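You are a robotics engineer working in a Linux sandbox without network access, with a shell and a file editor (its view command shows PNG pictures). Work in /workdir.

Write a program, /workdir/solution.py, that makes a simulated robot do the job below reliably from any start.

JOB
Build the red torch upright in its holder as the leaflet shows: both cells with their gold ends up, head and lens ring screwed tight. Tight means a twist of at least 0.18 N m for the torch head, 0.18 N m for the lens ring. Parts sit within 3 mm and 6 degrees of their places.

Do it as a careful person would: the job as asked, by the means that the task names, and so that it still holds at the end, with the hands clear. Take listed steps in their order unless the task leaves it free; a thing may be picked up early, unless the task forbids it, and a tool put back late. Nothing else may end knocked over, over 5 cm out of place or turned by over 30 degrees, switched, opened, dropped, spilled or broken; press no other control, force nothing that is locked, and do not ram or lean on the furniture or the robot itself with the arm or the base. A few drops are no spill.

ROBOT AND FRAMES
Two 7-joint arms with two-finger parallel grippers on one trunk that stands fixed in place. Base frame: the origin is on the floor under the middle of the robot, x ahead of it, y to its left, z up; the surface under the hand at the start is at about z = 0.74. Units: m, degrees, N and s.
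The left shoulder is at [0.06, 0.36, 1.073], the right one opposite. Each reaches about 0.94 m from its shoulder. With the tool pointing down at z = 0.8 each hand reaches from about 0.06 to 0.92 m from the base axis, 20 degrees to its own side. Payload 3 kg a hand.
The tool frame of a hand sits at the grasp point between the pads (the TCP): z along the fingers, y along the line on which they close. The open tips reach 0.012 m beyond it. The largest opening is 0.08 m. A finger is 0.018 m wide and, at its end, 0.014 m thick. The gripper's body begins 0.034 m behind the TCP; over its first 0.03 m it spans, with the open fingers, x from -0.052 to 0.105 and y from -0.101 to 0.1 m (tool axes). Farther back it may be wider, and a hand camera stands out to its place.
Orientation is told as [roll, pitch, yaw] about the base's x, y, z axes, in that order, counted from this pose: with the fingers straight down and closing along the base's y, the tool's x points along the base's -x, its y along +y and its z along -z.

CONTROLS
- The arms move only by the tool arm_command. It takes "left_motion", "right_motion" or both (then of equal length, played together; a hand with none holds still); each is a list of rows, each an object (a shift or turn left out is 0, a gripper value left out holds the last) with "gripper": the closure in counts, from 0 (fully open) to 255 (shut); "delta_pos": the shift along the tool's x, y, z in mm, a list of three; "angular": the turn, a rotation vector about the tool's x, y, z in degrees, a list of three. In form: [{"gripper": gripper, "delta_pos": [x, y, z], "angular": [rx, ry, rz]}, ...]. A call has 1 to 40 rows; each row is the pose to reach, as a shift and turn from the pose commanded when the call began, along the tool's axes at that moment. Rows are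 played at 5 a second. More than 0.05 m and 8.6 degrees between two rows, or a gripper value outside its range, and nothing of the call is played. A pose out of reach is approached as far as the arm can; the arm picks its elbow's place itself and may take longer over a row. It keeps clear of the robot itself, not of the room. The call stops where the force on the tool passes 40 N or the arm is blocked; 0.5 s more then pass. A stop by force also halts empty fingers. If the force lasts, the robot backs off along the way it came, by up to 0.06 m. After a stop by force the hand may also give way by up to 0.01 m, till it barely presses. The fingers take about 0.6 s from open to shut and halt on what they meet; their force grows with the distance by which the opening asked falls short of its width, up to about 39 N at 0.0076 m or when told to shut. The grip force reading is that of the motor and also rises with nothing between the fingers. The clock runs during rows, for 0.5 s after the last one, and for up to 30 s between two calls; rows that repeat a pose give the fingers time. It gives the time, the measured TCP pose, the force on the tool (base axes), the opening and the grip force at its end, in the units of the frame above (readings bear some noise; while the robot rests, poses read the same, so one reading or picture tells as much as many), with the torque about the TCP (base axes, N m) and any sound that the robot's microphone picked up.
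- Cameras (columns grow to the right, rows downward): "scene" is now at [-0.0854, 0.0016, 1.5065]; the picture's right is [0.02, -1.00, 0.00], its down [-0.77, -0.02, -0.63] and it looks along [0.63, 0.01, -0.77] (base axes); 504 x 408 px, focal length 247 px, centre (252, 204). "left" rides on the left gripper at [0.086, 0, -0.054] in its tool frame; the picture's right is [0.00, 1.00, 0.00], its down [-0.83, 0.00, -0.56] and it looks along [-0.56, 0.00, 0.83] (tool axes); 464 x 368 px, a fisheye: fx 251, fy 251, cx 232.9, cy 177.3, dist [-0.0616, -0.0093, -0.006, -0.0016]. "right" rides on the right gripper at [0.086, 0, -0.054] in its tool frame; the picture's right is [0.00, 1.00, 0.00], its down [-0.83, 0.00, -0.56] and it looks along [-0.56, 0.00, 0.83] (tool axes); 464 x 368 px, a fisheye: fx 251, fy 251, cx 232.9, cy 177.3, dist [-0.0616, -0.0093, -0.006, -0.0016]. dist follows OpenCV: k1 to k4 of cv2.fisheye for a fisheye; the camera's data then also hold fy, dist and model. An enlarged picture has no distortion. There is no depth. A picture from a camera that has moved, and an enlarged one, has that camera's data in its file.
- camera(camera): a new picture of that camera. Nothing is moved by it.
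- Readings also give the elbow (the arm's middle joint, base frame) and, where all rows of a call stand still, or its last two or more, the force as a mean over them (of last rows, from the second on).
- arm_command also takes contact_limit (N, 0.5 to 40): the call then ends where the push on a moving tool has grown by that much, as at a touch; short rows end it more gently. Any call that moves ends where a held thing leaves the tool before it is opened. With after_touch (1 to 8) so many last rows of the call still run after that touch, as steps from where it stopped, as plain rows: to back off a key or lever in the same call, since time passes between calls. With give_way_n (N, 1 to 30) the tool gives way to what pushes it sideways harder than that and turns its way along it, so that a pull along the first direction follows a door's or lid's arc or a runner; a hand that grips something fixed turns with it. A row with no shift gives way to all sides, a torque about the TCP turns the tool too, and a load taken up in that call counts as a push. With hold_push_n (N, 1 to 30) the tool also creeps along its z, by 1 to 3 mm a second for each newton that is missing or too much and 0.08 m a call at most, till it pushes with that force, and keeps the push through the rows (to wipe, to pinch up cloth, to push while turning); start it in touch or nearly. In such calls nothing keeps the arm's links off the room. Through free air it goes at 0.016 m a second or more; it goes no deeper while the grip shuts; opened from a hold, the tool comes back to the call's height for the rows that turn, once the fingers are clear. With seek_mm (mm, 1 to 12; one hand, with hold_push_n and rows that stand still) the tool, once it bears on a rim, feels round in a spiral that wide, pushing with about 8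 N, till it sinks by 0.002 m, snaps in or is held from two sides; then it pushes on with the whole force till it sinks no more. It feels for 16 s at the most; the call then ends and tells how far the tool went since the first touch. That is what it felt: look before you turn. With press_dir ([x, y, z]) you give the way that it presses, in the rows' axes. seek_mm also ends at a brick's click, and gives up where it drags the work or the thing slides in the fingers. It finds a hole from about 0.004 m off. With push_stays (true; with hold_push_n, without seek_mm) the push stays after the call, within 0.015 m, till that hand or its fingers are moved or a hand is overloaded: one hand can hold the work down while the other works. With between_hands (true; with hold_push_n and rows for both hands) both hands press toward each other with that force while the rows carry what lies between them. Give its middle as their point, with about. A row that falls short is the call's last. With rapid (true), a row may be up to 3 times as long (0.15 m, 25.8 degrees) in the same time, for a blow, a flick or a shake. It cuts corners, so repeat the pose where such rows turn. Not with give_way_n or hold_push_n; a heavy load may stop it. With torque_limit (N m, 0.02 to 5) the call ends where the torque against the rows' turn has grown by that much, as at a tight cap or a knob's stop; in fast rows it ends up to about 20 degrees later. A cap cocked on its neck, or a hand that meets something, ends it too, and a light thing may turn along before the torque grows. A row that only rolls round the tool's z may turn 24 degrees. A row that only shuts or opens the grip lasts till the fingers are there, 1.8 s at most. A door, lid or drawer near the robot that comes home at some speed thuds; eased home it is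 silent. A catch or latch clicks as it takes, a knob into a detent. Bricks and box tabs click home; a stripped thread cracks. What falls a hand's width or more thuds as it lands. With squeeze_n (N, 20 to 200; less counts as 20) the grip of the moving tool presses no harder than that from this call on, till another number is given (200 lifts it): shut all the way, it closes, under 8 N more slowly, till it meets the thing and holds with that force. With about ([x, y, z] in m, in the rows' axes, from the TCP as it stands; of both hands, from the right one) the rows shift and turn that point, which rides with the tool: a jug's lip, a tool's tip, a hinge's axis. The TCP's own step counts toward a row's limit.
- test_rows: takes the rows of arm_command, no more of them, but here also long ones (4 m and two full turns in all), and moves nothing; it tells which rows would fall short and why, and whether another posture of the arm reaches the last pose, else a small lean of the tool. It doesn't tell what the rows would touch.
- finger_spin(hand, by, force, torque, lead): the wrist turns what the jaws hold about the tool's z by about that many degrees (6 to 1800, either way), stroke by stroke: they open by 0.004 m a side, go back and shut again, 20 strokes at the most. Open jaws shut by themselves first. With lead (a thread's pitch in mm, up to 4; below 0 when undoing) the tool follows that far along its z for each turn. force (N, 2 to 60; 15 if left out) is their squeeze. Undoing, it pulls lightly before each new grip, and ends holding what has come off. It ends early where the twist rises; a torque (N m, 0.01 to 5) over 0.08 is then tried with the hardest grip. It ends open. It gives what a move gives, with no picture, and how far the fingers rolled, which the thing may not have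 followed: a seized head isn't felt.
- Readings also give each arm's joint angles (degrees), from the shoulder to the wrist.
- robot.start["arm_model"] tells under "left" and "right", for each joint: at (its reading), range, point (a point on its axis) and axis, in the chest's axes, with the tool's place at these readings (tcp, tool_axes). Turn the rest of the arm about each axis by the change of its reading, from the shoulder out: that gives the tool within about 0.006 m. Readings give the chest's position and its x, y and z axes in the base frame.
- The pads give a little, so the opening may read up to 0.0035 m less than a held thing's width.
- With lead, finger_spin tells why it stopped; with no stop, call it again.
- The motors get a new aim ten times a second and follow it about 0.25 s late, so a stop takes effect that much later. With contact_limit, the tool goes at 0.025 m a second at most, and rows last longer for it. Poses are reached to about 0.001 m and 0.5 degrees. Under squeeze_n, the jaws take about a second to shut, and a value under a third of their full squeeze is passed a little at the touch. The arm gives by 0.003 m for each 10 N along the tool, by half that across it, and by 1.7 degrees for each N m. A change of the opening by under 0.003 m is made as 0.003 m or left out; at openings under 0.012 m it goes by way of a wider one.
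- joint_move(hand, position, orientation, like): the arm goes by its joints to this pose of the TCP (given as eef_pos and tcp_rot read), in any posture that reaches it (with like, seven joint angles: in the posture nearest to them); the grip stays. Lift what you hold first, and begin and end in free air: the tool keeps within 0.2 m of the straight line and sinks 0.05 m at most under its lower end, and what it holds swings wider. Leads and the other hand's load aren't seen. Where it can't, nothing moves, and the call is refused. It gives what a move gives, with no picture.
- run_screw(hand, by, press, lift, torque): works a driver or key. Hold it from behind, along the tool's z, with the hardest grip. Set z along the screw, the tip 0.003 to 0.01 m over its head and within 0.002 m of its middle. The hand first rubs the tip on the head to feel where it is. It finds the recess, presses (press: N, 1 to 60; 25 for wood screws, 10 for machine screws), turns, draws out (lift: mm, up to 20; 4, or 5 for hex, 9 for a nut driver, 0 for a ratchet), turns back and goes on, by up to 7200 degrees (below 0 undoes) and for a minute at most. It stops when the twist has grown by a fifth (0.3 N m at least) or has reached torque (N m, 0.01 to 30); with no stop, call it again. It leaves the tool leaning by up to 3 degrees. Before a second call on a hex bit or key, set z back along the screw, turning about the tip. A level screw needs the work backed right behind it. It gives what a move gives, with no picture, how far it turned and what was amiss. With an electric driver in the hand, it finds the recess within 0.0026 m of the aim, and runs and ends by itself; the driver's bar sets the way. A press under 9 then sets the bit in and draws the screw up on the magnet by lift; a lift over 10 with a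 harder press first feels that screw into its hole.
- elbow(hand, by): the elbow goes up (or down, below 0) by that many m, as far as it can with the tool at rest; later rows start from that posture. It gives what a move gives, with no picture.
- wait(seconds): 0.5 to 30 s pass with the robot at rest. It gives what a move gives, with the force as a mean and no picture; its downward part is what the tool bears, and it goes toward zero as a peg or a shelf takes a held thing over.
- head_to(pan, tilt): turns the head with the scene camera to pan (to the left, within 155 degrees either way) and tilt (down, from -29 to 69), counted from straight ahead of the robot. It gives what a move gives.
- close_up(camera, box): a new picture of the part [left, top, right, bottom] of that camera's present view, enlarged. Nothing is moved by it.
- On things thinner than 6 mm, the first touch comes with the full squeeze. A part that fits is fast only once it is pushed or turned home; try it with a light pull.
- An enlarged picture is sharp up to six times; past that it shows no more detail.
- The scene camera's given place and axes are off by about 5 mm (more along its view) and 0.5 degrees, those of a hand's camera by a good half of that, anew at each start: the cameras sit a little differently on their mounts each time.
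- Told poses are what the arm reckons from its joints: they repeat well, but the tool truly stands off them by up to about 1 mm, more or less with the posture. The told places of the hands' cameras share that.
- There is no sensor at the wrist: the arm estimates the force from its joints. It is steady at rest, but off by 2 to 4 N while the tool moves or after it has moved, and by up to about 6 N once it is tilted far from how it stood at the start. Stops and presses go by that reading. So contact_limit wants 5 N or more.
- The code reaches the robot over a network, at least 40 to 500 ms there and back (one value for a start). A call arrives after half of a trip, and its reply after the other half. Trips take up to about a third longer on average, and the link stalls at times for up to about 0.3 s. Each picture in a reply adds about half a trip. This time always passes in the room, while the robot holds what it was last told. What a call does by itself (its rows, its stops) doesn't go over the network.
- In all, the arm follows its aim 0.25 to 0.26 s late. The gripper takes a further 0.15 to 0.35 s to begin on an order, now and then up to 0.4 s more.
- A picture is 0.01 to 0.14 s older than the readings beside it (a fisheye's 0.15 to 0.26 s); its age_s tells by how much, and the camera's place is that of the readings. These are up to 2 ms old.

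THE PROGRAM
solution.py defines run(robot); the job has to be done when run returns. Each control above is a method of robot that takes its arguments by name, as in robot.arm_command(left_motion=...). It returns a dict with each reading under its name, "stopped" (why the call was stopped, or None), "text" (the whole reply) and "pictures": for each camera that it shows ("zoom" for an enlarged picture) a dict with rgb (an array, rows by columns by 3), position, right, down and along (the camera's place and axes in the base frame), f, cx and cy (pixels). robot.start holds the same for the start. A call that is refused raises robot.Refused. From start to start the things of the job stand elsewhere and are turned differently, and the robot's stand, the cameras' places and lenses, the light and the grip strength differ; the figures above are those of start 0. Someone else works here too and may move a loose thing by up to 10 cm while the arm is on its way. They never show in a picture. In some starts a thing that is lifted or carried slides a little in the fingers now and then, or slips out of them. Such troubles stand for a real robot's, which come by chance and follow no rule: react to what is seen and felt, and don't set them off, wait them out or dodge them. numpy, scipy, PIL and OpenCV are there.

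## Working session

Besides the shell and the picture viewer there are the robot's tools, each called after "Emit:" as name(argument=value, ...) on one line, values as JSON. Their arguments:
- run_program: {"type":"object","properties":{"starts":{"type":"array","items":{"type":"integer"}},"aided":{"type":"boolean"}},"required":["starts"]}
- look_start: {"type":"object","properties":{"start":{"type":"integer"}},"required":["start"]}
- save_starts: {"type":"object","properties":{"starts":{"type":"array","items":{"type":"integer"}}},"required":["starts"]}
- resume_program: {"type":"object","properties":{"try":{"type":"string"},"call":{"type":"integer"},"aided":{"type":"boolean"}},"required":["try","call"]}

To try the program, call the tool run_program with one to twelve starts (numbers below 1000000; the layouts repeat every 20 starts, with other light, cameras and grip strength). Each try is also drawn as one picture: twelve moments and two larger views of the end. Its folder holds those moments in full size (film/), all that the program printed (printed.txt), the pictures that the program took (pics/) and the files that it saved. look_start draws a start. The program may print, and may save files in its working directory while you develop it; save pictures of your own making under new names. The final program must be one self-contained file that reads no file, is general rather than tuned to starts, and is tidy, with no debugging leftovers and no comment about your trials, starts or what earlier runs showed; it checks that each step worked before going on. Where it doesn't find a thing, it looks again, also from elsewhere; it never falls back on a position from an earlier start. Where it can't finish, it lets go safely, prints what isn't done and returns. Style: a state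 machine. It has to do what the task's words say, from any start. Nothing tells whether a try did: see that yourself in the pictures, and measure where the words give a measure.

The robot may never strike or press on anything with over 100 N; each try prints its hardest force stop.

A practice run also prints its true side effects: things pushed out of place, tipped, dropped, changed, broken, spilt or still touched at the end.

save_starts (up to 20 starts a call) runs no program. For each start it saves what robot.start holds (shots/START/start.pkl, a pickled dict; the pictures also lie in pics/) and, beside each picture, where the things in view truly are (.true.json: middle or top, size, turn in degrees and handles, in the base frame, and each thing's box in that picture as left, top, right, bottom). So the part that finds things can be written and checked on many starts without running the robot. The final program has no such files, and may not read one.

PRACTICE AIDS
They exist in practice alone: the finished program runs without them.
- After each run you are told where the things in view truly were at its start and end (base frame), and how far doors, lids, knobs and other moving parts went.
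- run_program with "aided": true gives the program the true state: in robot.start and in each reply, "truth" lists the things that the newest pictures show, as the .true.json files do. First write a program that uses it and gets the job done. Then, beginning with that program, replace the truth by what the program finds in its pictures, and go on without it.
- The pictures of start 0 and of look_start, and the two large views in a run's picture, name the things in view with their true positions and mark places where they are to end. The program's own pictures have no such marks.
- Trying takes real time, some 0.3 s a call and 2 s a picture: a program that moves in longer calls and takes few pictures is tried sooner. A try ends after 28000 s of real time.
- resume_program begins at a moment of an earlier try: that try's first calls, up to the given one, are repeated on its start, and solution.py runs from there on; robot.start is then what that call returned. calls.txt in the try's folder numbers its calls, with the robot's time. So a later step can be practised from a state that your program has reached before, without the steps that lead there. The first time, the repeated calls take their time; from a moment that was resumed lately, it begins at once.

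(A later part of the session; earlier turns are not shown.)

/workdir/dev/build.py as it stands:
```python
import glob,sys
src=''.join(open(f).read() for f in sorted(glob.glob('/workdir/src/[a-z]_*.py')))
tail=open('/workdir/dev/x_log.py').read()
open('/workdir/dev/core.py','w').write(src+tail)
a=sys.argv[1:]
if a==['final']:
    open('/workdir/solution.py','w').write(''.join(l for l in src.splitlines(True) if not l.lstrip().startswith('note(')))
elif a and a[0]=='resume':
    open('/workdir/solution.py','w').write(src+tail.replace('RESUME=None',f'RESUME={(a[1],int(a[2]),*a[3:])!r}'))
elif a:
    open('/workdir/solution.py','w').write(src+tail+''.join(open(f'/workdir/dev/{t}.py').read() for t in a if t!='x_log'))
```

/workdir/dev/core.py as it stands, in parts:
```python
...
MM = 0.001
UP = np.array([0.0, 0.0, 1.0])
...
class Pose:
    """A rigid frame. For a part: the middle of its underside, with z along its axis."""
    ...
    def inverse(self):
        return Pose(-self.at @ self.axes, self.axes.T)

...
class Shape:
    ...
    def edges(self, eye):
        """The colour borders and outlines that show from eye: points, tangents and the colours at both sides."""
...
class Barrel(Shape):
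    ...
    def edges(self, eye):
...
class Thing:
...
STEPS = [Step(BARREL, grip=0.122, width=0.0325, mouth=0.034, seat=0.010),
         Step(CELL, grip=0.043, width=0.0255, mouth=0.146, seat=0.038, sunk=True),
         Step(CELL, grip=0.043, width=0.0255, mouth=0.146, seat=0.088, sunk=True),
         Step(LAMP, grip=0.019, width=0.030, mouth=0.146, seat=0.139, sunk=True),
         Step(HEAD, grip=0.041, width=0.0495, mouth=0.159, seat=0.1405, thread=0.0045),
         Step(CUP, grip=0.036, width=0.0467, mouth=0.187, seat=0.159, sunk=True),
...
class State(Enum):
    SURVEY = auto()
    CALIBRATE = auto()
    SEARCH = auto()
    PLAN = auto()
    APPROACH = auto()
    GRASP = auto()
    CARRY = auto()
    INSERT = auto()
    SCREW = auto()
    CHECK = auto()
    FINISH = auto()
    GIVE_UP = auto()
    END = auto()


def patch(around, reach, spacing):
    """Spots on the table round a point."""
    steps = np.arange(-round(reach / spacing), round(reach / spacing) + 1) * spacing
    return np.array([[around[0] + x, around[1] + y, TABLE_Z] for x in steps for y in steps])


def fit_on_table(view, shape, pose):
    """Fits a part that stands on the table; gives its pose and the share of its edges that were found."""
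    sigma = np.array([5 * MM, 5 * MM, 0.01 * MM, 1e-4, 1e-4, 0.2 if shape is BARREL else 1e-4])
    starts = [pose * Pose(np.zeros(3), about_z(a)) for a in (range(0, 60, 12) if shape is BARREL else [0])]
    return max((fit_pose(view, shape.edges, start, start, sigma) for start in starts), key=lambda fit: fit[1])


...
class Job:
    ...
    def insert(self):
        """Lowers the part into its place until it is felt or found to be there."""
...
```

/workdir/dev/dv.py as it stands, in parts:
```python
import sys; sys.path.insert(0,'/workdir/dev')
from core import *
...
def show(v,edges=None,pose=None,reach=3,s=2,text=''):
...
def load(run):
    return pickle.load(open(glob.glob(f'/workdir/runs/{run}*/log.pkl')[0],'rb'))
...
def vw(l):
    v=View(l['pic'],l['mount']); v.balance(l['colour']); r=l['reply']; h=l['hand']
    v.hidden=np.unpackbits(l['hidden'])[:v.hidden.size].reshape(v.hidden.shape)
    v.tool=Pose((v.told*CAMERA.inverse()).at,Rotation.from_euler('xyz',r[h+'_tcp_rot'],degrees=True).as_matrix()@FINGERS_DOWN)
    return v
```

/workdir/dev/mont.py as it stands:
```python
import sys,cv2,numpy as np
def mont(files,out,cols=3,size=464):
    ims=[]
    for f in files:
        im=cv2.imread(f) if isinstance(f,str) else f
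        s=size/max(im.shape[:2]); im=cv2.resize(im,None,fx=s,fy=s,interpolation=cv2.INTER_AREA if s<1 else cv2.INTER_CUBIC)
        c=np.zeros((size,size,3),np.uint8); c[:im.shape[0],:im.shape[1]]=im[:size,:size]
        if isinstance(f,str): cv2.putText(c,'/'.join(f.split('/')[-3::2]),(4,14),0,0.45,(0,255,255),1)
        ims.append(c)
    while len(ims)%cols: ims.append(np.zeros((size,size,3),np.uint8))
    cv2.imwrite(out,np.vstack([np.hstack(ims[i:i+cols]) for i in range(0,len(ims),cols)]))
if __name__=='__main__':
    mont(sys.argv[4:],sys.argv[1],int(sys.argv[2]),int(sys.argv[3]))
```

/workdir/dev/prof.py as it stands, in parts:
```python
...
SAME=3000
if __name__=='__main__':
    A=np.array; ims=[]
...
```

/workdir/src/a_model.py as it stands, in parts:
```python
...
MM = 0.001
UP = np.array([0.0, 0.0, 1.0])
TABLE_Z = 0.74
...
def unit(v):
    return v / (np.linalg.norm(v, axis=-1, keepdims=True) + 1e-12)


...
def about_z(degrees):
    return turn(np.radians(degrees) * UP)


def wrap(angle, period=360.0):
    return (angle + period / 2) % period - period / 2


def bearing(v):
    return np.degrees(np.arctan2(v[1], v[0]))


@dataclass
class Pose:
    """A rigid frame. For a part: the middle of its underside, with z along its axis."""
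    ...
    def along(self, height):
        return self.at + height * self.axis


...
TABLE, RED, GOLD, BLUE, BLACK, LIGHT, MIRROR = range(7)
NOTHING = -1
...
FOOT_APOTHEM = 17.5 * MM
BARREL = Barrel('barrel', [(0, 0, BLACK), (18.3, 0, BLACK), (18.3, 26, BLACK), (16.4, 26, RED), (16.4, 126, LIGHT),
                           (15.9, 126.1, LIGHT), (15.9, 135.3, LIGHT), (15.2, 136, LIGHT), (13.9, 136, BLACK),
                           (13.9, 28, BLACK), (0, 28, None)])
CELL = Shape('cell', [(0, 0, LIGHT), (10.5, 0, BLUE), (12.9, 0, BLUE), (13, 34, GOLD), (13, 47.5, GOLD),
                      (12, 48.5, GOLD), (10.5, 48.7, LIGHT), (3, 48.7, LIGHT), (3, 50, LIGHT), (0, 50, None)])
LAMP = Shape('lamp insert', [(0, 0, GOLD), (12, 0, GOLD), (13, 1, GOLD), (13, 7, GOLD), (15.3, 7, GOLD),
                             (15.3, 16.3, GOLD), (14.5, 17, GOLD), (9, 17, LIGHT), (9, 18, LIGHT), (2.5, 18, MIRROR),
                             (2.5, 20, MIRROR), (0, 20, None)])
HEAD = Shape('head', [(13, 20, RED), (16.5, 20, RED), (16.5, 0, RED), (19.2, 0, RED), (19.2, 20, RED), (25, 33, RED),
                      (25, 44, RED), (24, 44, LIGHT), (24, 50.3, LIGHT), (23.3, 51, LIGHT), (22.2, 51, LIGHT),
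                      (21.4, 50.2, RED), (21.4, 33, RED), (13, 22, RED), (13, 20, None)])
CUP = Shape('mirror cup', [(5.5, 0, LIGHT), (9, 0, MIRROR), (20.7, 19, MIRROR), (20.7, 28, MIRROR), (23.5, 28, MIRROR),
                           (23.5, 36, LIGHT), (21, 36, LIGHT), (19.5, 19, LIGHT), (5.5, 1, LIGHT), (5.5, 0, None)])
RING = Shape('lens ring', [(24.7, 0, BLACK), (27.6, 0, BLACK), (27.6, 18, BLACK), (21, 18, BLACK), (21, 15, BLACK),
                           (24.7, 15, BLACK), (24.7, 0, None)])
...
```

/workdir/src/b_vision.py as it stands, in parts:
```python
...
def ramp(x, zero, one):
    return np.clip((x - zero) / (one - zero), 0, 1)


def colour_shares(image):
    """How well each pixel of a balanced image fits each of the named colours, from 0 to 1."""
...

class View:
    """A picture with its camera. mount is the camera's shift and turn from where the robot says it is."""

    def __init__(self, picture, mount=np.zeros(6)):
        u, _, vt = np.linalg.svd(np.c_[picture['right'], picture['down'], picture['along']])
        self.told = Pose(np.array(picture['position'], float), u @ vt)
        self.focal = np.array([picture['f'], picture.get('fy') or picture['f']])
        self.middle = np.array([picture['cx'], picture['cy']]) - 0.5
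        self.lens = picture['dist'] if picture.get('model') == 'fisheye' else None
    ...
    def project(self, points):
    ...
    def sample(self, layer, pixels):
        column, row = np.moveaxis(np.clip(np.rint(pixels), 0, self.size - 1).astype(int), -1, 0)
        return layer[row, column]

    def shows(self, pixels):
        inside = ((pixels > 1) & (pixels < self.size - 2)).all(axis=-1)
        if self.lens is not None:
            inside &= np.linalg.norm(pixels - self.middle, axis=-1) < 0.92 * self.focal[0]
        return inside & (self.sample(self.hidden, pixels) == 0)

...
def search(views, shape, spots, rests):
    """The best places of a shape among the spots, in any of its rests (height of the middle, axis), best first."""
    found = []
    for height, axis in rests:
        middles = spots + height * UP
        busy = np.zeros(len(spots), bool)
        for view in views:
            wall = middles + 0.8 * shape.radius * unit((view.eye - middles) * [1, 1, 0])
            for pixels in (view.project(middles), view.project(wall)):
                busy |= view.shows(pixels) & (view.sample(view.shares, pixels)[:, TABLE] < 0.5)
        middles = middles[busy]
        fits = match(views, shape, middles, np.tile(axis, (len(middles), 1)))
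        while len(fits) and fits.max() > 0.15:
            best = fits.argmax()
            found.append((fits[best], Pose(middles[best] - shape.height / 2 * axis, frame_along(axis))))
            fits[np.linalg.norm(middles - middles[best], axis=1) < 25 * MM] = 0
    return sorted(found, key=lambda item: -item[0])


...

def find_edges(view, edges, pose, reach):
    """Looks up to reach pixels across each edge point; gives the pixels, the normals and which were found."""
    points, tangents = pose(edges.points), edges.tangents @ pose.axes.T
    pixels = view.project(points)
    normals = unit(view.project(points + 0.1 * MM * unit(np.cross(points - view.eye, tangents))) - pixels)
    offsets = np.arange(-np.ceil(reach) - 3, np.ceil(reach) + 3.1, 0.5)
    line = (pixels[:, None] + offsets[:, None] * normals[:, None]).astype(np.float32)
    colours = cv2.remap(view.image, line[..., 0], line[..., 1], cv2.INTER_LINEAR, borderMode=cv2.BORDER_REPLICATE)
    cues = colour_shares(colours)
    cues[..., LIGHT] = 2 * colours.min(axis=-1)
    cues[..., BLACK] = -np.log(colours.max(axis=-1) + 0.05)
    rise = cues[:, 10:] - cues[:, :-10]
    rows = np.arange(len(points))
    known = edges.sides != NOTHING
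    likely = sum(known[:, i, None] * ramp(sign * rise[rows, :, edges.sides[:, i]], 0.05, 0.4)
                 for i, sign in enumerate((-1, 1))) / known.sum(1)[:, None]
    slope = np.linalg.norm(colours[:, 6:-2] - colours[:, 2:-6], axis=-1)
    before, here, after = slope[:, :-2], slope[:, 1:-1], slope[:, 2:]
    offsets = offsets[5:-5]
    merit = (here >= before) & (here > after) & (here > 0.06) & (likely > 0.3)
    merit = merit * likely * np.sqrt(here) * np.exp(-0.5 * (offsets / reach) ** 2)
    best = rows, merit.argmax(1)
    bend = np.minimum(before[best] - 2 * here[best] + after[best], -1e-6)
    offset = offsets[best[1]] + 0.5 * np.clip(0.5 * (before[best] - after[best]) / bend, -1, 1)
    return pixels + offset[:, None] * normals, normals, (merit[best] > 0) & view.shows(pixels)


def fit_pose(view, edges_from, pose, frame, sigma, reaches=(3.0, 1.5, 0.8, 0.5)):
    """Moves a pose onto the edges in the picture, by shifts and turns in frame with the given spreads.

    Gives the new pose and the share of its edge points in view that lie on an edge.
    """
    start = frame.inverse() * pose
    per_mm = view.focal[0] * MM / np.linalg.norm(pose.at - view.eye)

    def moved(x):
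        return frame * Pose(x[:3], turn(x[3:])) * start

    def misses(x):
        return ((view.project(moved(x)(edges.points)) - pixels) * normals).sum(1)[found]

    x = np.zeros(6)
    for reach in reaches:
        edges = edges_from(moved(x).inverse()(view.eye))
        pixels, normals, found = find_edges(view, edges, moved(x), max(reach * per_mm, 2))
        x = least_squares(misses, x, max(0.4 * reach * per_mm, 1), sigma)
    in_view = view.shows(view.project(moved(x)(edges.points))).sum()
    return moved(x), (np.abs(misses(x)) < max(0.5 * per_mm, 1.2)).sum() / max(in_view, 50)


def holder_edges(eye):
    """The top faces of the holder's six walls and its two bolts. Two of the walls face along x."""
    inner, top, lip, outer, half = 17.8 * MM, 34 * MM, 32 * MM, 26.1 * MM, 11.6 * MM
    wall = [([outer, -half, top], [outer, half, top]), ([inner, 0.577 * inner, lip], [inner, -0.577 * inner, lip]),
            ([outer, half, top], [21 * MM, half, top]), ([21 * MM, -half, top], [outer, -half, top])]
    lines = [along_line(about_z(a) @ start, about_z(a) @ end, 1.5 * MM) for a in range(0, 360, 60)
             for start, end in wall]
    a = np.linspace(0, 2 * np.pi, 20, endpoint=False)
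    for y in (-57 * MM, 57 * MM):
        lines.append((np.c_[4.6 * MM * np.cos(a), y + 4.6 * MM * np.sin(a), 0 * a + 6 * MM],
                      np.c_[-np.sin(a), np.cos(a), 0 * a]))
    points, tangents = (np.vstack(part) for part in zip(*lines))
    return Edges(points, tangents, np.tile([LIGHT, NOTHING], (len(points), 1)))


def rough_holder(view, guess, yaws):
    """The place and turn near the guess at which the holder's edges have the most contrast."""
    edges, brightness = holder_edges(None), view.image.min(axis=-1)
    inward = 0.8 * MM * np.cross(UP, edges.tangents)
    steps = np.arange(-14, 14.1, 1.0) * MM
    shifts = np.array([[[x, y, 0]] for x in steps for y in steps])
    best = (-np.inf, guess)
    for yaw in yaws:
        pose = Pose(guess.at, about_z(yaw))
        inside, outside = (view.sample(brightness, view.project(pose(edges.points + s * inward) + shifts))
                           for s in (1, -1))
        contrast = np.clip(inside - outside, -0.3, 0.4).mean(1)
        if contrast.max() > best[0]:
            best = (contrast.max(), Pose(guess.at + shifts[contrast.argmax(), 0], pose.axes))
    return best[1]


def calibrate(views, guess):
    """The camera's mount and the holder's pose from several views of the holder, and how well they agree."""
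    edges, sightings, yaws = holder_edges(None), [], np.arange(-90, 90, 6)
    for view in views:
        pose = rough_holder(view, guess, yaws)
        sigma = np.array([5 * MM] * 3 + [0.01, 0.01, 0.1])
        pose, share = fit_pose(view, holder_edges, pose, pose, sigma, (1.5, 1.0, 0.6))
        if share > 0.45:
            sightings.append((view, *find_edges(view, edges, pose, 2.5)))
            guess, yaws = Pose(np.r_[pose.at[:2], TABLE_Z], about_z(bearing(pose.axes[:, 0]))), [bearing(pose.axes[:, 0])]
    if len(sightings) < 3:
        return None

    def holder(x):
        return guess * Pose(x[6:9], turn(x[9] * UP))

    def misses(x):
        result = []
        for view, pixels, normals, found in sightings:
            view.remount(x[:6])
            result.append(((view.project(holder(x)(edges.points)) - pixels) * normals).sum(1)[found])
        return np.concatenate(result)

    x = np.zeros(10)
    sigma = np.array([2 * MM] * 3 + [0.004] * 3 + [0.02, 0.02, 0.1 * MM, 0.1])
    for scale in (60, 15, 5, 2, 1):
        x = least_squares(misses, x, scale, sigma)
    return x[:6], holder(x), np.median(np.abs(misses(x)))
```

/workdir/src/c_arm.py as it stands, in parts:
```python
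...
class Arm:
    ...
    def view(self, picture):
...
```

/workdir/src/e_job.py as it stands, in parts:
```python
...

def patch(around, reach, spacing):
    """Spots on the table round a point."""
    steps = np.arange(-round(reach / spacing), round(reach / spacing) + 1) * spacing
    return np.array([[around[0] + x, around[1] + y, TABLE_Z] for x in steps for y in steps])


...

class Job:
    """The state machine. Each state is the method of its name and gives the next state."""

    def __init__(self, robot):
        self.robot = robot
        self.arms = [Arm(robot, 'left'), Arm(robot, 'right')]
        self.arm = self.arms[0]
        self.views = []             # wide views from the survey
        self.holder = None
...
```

View /workdir/view/a.png

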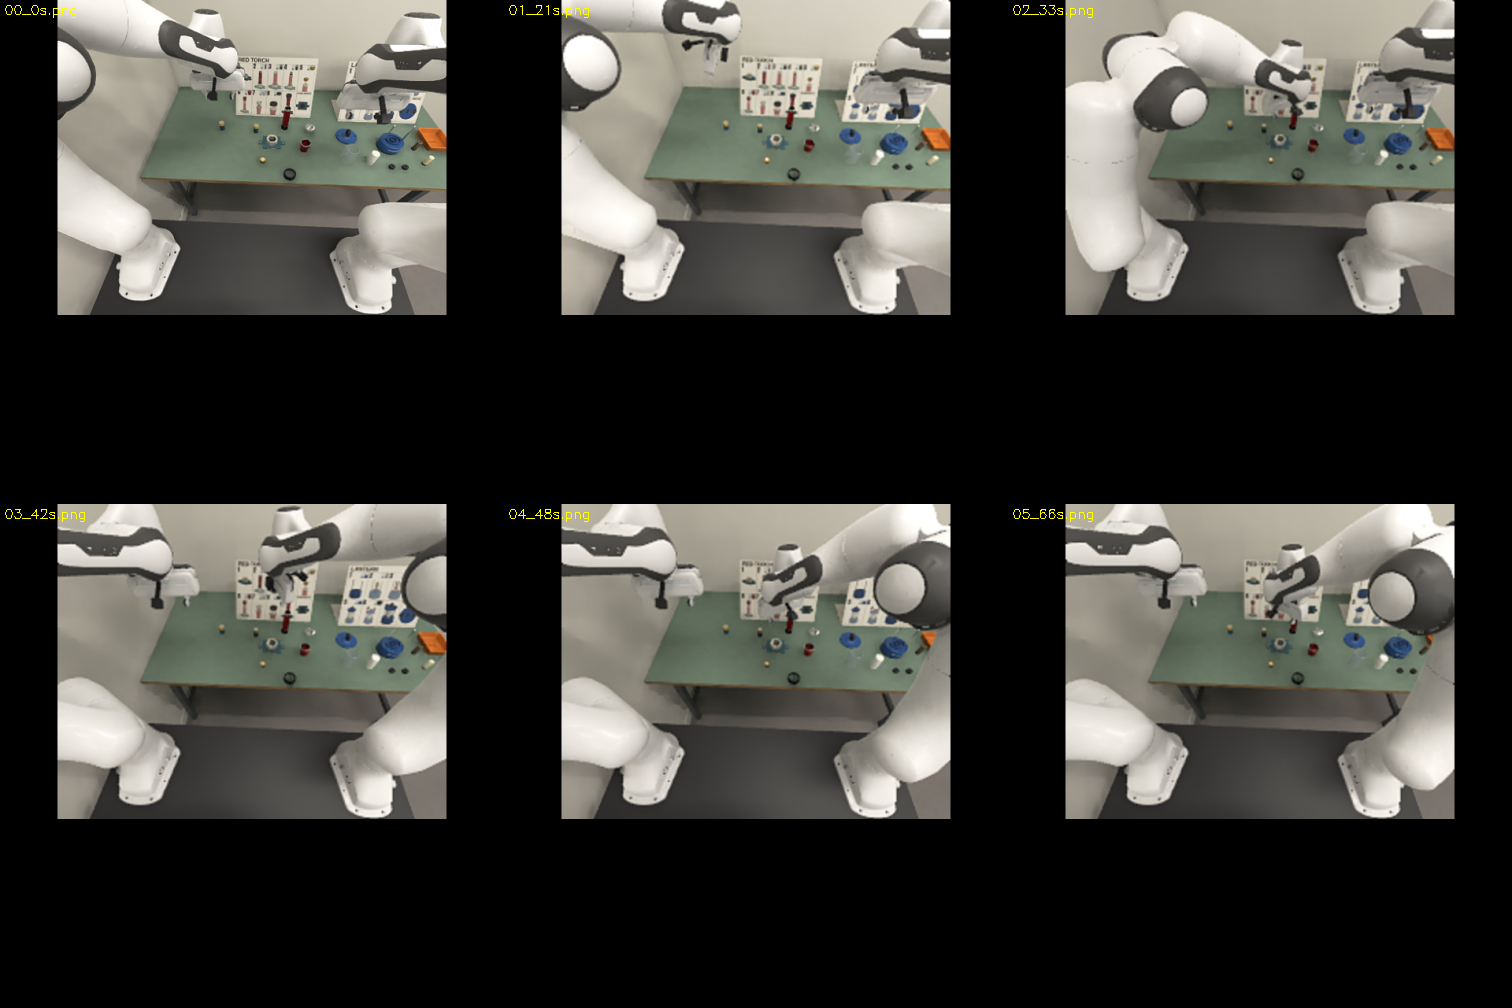

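```bash
cd /workdir && cat > /tmp/d1.py <<'E'
import sys; sys.path.insert(0,'/workdir/dev')
from dv import *
ims=[]
for s,idx in ((1,0),(4,0),(6,0),(8,5)):
    D=load(f'017_start{s}')
    l=[l for l in D['log'] if l['state']=='APPROACH' and l['index']==idx and l['pic'].get('model')!='fisheye'][0]
    v=vw(l); sh=STEPS[idx].shape; part=Thing(sh,Pose(*l['part']))
    found = search([v], sh, patch(part.middle, 21 * MM, 1.5 * MM), [(sh.height / 2, UP)])
    pose,share=fit_on_table(v,sh,found[0][1])
    t=[t for t in l['truth'] if sh.name in t['name']][0]
    print(s,part.middle,found[0][1].at,pose.at,t['centre'],share)
    ims.append(show(v,sh.edges(pose.inverse()(v.eye)),pose,s=1.5,text=f'{s} {share:.2f}'))
cv2.imwrite('view/a.png',np.vstack([np.hstack(ims[:2]),np.hstack(ims[2:])]))
E
python3 /tmp/d1.py
```

```text
1 [ 0.5   -0.052  0.808] [ 0.4985 -0.046   0.74  ] [ 0.4986 -0.0473  0.74  ] [0.499, -0.051, 0.808] 0.17318435754189945
4 [ 0.696 -0.144  0.808] [ 0.696 -0.135  0.74 ] [ 0.6975 -0.1359  0.74  ] [0.692, -0.141, 0.808] 0.25842696629213485
6 [0.62  0.132 0.808] [0.6215 0.1365 0.74  ] [0.6219 0.1357 0.74  ] [0.62, 0.134, 0.808] 0.32590529247910865
8 [ 0.716 -0.132  0.758] [ 0.7235 -0.129   0.74  ] [ 0.7231 -0.1299  0.74  ] [0.715, -0.131, 0.758] 0.3
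```

View /workdir/view/a.png

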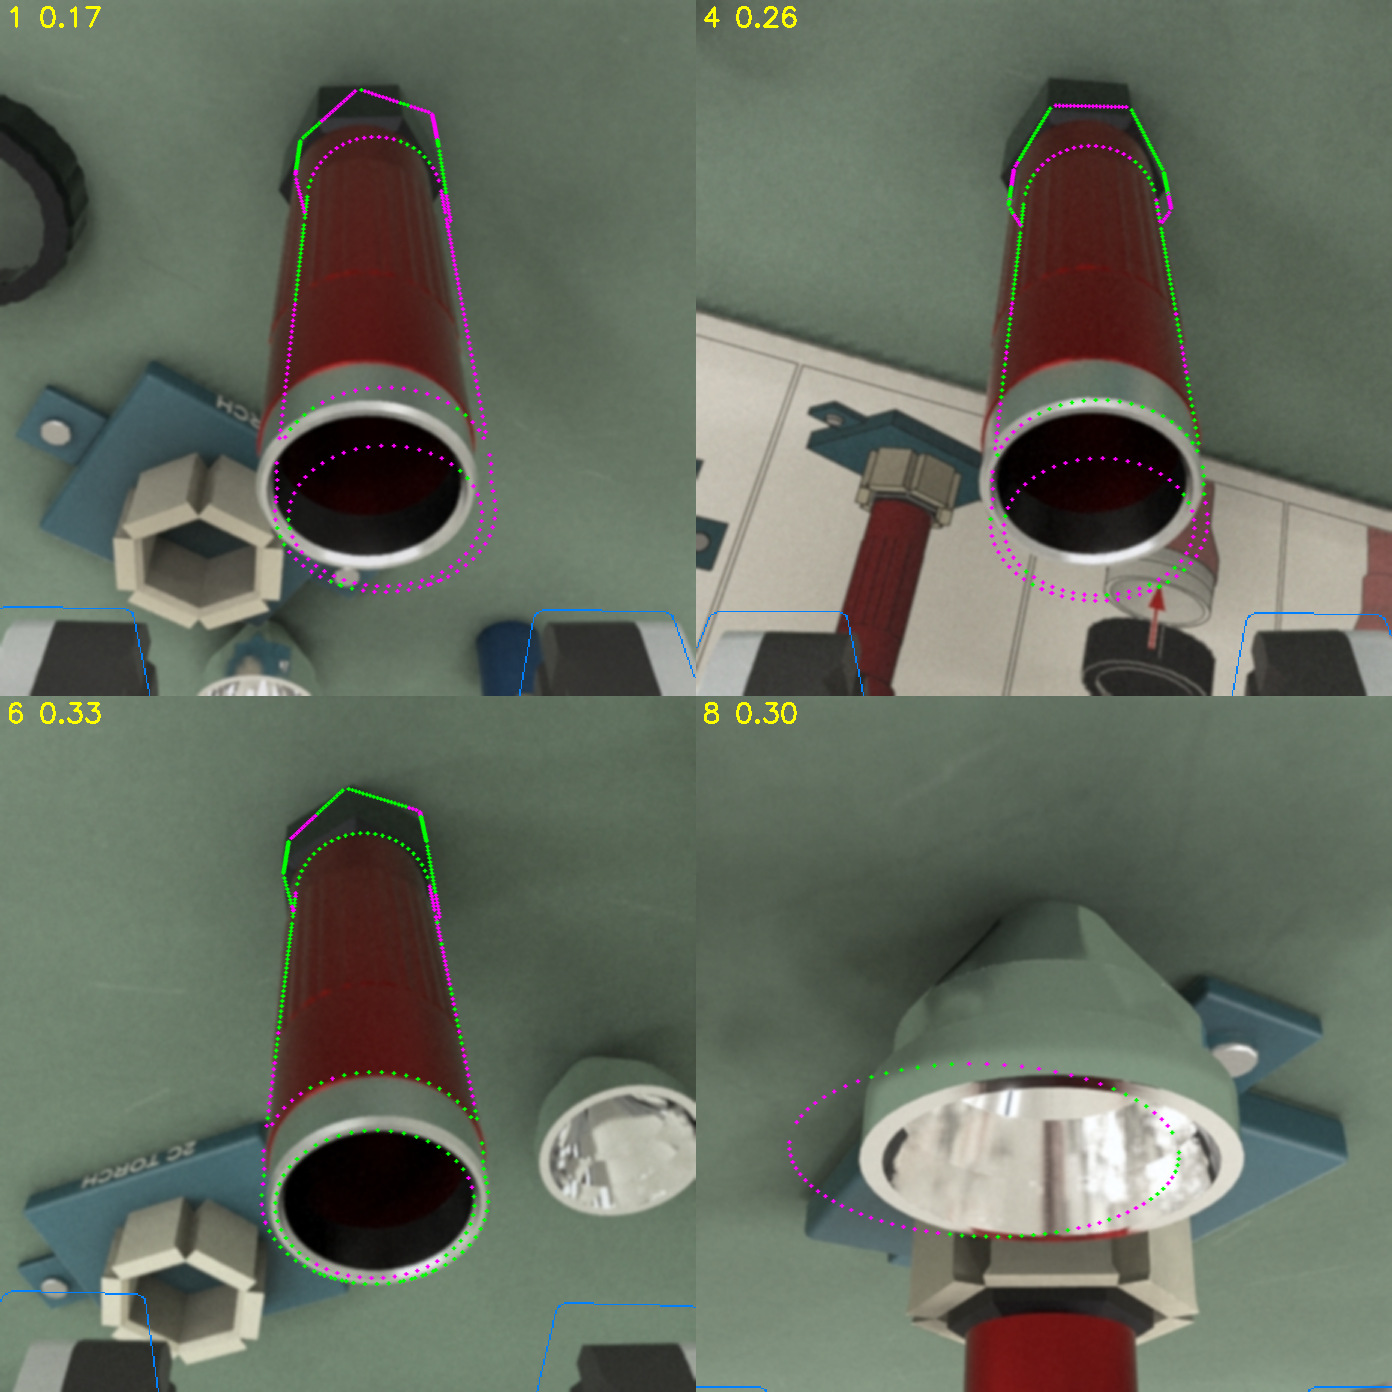

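```bash
cd /workdir && ls -l --time-style=full-iso runs/017_start*/log.pkl | cut -c24-80; cat > dev/ed.py <<'E'
A,B,C,D,J=['/workdir/src/'+f for f in('a_model.py','b_vision.py','c_arm.py','d_room.py','e_job.py')]
def sub(f,a,b):
    s=open(f).read(); assert s.count(a)==1,(f,a,s.count(a)); open(f,'w').write(s.replace(a,b))
def between(f,a,b,new):
    s=open(f).read(); assert s.count(a)==1,(f,a,s.count(a)); i=s.index(a); j=s.index(b,i) if b else len(s); open(f,'w').write(s[:i]+new+s[j:])
E
python3 - <<'E'
import sys; sys.path.insert(0,'dev')
from ed import *
sub(A,"""(16.4, 26, RED), (16.4, 126, LIGHT),
                           (15.9, 126.1, LIGHT), (15.9, 135.3, LIGHT), (15.2, 136, LIGHT), (13.9, 136, BLACK),""","""(16.4, 26, RED), (16.4, 126, RED),
                           (15.9, 126, MIRROR), (15.9, 135.3, LIGHT), (15.2, 136, LIGHT), (13.9, 136, BLACK),""")
sub(A,"(25, 44, RED), (24, 44, LIGHT), (24, 50.3, LIGHT)","(25, 44, RED), (24, 44, MIRROR), (24, 50.3, LIGHT)")
sub(B,"class View:",'''def edge_cues(image):
    """For each of the named colours, a measure that rises across an edge into that colour."""
    cues = colour_shares(image)
    cues[..., LIGHT] = 2 * image.min(axis=-1)
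    cues[..., BLACK] = -np.log(image.max(axis=-1) + 0.05)
    return cues


class View:''')
between(B,"def find_edges(","def fit_pose(",'''def likeness(sides, rise):
    """How well the rise of the cues across each edge point suits the colours that belong at its sides."""
    known, rows = sides != NOTHING, np.arange(len(sides))
    return sum(known[:, i] * ramp(sign * rise[:, rows, sides[:, i]], 0.05, 0.4)
               for i, sign in enumerate((-1, 1))) / known.sum(1)


def best_shifts(view, edges, pose, shifts, count=1):
    """The shifted poses, well apart, at which the edges find the most of the right contrast; with that contrast."""
    points = pose(edges.points)
    across = 0.8 * MM * unit(np.cross(points - view.eye, edges.tangents @ pose.axes.T))
    before, after = (view.project(points + s * across + shifts[:, None]) for s in (-1, 1))
    cues = edge_cues(view.image)
    contrast = (likeness(edges.sides, view.sample(cues, after) - view.sample(cues, before)) * view.shows(after)).mean(1)
    best = []
    for _ in range(count):
        shift = shifts[contrast.argmax()]
        best.append((contrast.max(), Pose(pose.at + shift, pose.axes)))
        contrast[np.linalg.norm(shifts - shift, axis=1) < 3.5 * MM] = 0
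    return best


def plane(first, second, reach, spacing=MM):
    """A square lattice of shifts along two directions."""
    steps = np.arange(-round(reach / spacing), round(reach / spacing) + 1) * spacing
    return (steps[:, None, None] * first + steps[:, None] * second).reshape(-1, 3)


def find_edges(view, edges, pose, reach):
    """Looks up to reach pixels across each edge point; gives the pixels, the normals and which were found."""
    points, tangents = pose(edges.points), edges.tangents @ pose.axes.T
    pixels = view.project(points)
    normals = unit(view.project(points + 0.1 * MM * unit(np.cross(points - view.eye, tangents))) - pixels)
    offsets = np.arange(-np.ceil(reach) - 3, np.ceil(reach) + 3.1, 0.5)
    line = (pixels + offsets[:, None, None] * normals).astype(np.float32)
    colours = cv2.remap(view.image, line[..., 0], line[..., 1], cv2.INTER_LINEAR, borderMode=cv2.BORDER_REPLICATE)
    cues = edge_cues(colours)
    likely = likeness(edges.sides, cues[10:] - cues[:-10])
    slope = np.linalg.norm(colours[6:-2] - colours[2:-6], axis=-1)
    before, here, after = slope[:-2], slope[1:-1], slope[2:]
    offsets = offsets[5:-5]
    merit = (here >= before) & (here > after) & (here > 0.06) & (likely > 0.3)
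    merit = merit * likely * np.sqrt(here) * np.exp(-0.5 * (offsets[:, None] / reach) ** 2)
    best = merit.argmax(0), np.arange(len(points))
    bend = np.minimum(before[best] - 2 * here[best] + after[best], -1e-6)
    offset = offsets[best[0]] + 0.5 * np.clip(0.5 * (before[best] - after[best]) / bend, -1, 1)
    return pixels + offset[:, None] * normals, normals, (merit[best] > 0) & view.shows(pixels)


''')
sub(B,"reaches=(3.0, 1.5, 0.8, 0.5)","reaches=(1.5, 0.8, 0.5)")
between(B,"def rough_holder(","def calibrate(","")
sub(B,"        pose = rough_holder(view, guess, yaws)\n","""        _, pose = max((best_shifts(view, edges, Pose(guess.at, about_z(yaw)), plane(AHEAD, LEFT, 14 * MM))[0]
                       for yaw in yaws), key=score)
""")
sub(B,"pose, share = fit_pose(view, holder_edges, pose, pose, sigma, (1.5, 1.0, 0.6))","share, pose = fit_pose(view, holder_edges, pose, pose, sigma)")
sub(B,"    Gives the new pose and the share of its edge points in view that lie on an edge.","    Gives the share of its edge points in view that then lie on an edge, and the new pose.")
sub(B,"    return moved(x), (np.abs(misses(x)) < max(0.5 * per_mm, 1.2)).sum() / max(in_view, 50)","    return (np.abs(misses(x)) < max(0.5 * per_mm, 1.2)).sum() / max(in_view, 50), moved(x)")
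sub(B,"    return sorted(found, key=lambda item: -item[0])","    return sorted(found, key=score, reverse=True)")
sub(A,"UP = np.array([0.0, 0.0, 1.0])","AHEAD, LEFT, UP = np.eye(3)")
sub(A,"@dataclass\nclass Pose:",'''def score(item):
    """The key of pairs that begin with a rating."""
    return item[0]


@dataclass
class Pose:''')
between(J,"def patch(around","class Job:","")
sub(B,"def holder_edges(eye):",'''def fit_on_table(view, shape, pose, reach):
    """Fits a part that stands on the table within reach of the pose."""
    sigma = np.array([3 * MM, 3 * MM, 0.01 * MM, 1e-4, 1e-4, 0.2 if shape is BARREL else 1e-4])
    edges = shape.edges(pose.inverse()(view.eye))
    starts = [start for _, start in best_shifts(view, edges, pose, plane(AHEAD, LEFT, reach), 2)]
    if shape is BARREL:
        starts = [starts[0] * Pose(np.zeros(3), about_z(a)) for a in range(0, 60, 10)]
    return max((fit_pose(view, shape.edges, start, start, sigma) for start in starts), key=score)


def fit_in_hand(view, shape, held):
    """Fits a part between the pads, where it can slide in their plane; the pose is in the tool's frame."""
    tool, pose = view.tool, view.tool * held
    sigma = np.array([4 * MM, 0.7 * MM, 4 * MM, 0.005, 0.1, 0.01])
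    shifts = plane(tool.axes[:, 0], tool.axis, 12 * MM)
    _, slid = best_shifts(view, shape.edges(pose.inverse()(view.eye)), pose, shifts)[0]
    share, pose = max((fit_pose(view, shape.edges, start, tool, sigma) for start in (pose, slid)), key=score)
    return share, tool.inverse() * pose


def holder_edges(eye):''')
E
python3 dev/build.py; cat > dev/t_fit.py <<'E'
import sys; sys.path.insert(0,'/workdir/dev')
from dv import *
TR={BARREL:'barrel',CELL:'cell',LAMP:'lamp',HEAD:'head',CUP:'cup',RING:'ring'}
def true(l,sh,near):
    c=[t for t in l['truth'] or [] if TR[sh] in t['name']]
    return min(c,key=lambda t:np.linalg.norm(t['centre']-near)) if c else None
if __name__=='__main__':
  R={};ims={}
  for f in sorted(glob.glob(f'runs/{sys.argv[1]}*/log.pkl')):
    D=pickle.load(open(f,'rb'))
    for l in D['log']:
        if l['state']!='APPROACH' or l['pic'].get('model')=='fisheye': continue
        v=vw(l); sh=STEPS[l['index']].shape; part=Thing(sh,Pose(*l['part']))
        share,pose=fit_on_table(v,sh,part.pose,20*MM); t=true(l,sh,part.middle)
        e=(pose.along(sh.height/2)-t['centre'])@v.tool.axes*1e3 if t else np.zeros(3)
        R.setdefault(sh.name,[]).append(f"{f.split('/')[1][9:]}:{share:.2f}({e[0]:.1f},{e[1]:.1f}"+(f",{wrap(bearing(pose.axes[:,0])-t['yaw']-30,60):.1f}deg)" if sh is BARREL else ")"))
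        ims.setdefault(sh.name,[]).append((share,show(v,sh.edges(pose.inverse()(v.eye)),pose,s=1.2,text=f'{share:.2f}')))
  for k in R: print(k,' '.join(R[k]))
  w=[min(v,key=score)[1] for v in ims.values()]
  cv2.imwrite('view/a.png',np.vstack([np.hstack(w[:3]),np.hstack(w[3:])]))
E
python3 dev/t_fit.py 017
```

```text
t 109283324 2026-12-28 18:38:37.840022833 +0000 runs/017_
t  27675651 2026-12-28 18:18:45.503965831 +0000 runs/017_
t 113279820 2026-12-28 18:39:21.944024941 +0000 runs/017_
t  27699402 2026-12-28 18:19:22.327967592 +0000 runs/017_
t  27673483 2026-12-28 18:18:43.007965712 +0000 runs/017_
t 108529375 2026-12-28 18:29:25.387996422 +0000 runs/017_
barrel 0:0.60(0.1,0.1,0.5deg) 1:0.45(3.0,0.4,-9.0deg) 1:0.35(1.6,0.1,-8.7deg) 3:0.64(-0.3,0.1,0.7deg) 4:0.45(0.8,1.9,-2.4deg) 4:0.47(1.3,1.6,-6.8deg) 6:0.40(-1.3,2.7,17.2deg) 6:0.43(-1.7,2.6,13.9deg) 8:0.68(0.6,0.4,0.4deg)
cell 0:0.98(-0.1,0.7) 0:0.97(0.2,0.3) 3:0.95(-1.0,0.6) 3:0.98(-1.4,-0.2) 8:0.98(-0.0,0.2) 8:0.96(-0.6,0.4) 8:0.98(-0.2,0.2)
lamp insert 0:0.95(0.2,0.4) 3:0.97(0.4,0.8) 8:0.97(0.3,-0.7)
head 0:0.88(-0.9,-0.4) 3:0.76(0.7,-0.3) 8:0.86(0.2,0.4)
mirror cup 0:0.67(-1.6,-0.2) 3:1.00(-1.1,-1.5) 8:0.72(0.8,0.4)
lens ring 0:0.67(-1.0,-1.6) 3:0.62(0.6,-1.6)
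```

View /workdir/view/a.png

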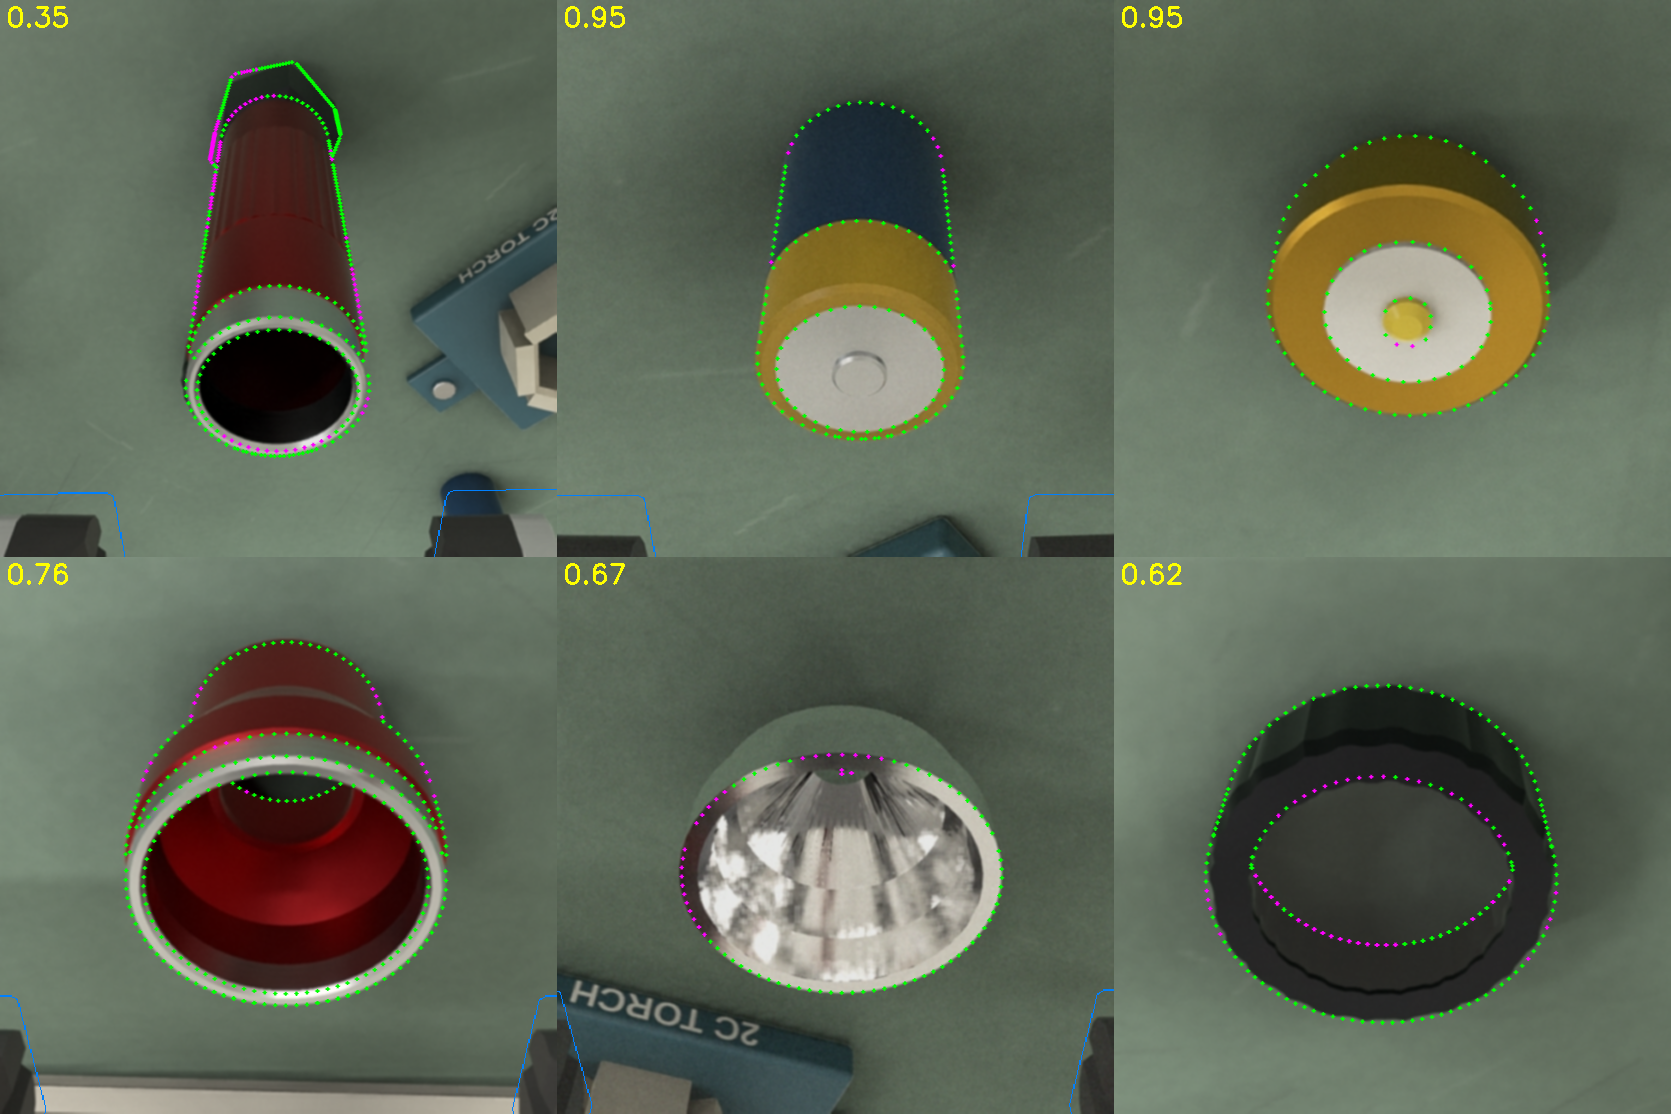

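```bash
cd /workdir && cat > /tmp/d1.py <<'E'
import sys; sys.path.insert(0,'/workdir/dev')
from t_fit import *
ims=[];ims2=[]
for s in (1,4,6,8):
    D=load(f'017_start{s}')
    l=[l for l in D['log'] if l['state']=='APPROACH' and l['index']==0 and l['pic'].get('model')!='fisheye'][0]
    v=vw(l); sh=BARREL; part=Thing(sh,Pose(*l['part'])); t=true(l,sh,part.middle)
    share,pose=fit_on_table(v,sh,part.pose,20*MM)
    P=Pose(np.r_[t['centre'][:2],.74],about_z(t['yaw']+30))
    sg=np.array([3 * MM, 3 * MM, 0.01 * MM, 1e-4, 1e-4, 0.2])
    s2,P2=fit_pose(v,sh.edges,P,P,sg)
    print(s,t,share,s2,(P2.at-P.at)*1e3,l['pic'].get('age_s'))
    ims.append(show(v,sh.edges(pose.inverse()(v.eye)),pose,s=2,text=f'{s} {share:.2f}')[:,260:680])
    ims2.append(show(v,sh.edges(P2.inverse()(v.eye)),P2,s=2,text=f'{s} {share:.2f}')[:,260:680])
cv2.imwrite('view/a.png',np.vstack([np.hstack(ims)[80:800],np.hstack(ims2)[80:800]]))
E
python3 /tmp/d1.py
```

```text
1 {'name': 'torch barrel', 'centre': [0.499, -0.051, 0.808], 'size': [0.04, 0.035, 0.136], 'yaw': -113.0, 'tilt': 0, 'foot_top_z': [0.74, 0.876]} 0.453125 0.4595300261096606 [-0.8934 -0.6438 -0.0002] 0.202
4 {'name': 'torch barrel', 'centre': [0.692, -0.141, 0.808], 'size': [0.04, 0.035, 0.136], 'yaw': -75.0, 'tilt': 0, 'foot_top_z': [0.74, 0.876]} 0.4479166666666667 0.20526315789473684 [ 0.372  -0.2721 -0.    ] 0.189
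6 {'name': 'torch barrel', 'centre': [0.62, 0.134, 0.808], 'size': [0.04, 0.035, 0.136], 'yaw': -80.0, 'tilt': 0, 'foot_top_z': [0.74, 0.876]} 0.3989501312335958 0.3989501312335958 [ 1.0847  0.4941 -0.    ] 0.238
8 {'name': 'torch barrel', 'centre': [0.513, 0.028, 0.808], 'size': [0.04, 0.035, 0.136], 'yaw': 66.0, 'tilt': 0, 'foot_top_z': [0.74, 0.876]} 0.6839378238341969 0.6528497409326425 [-0.3606  0.6012  0.0004] 0.19
```

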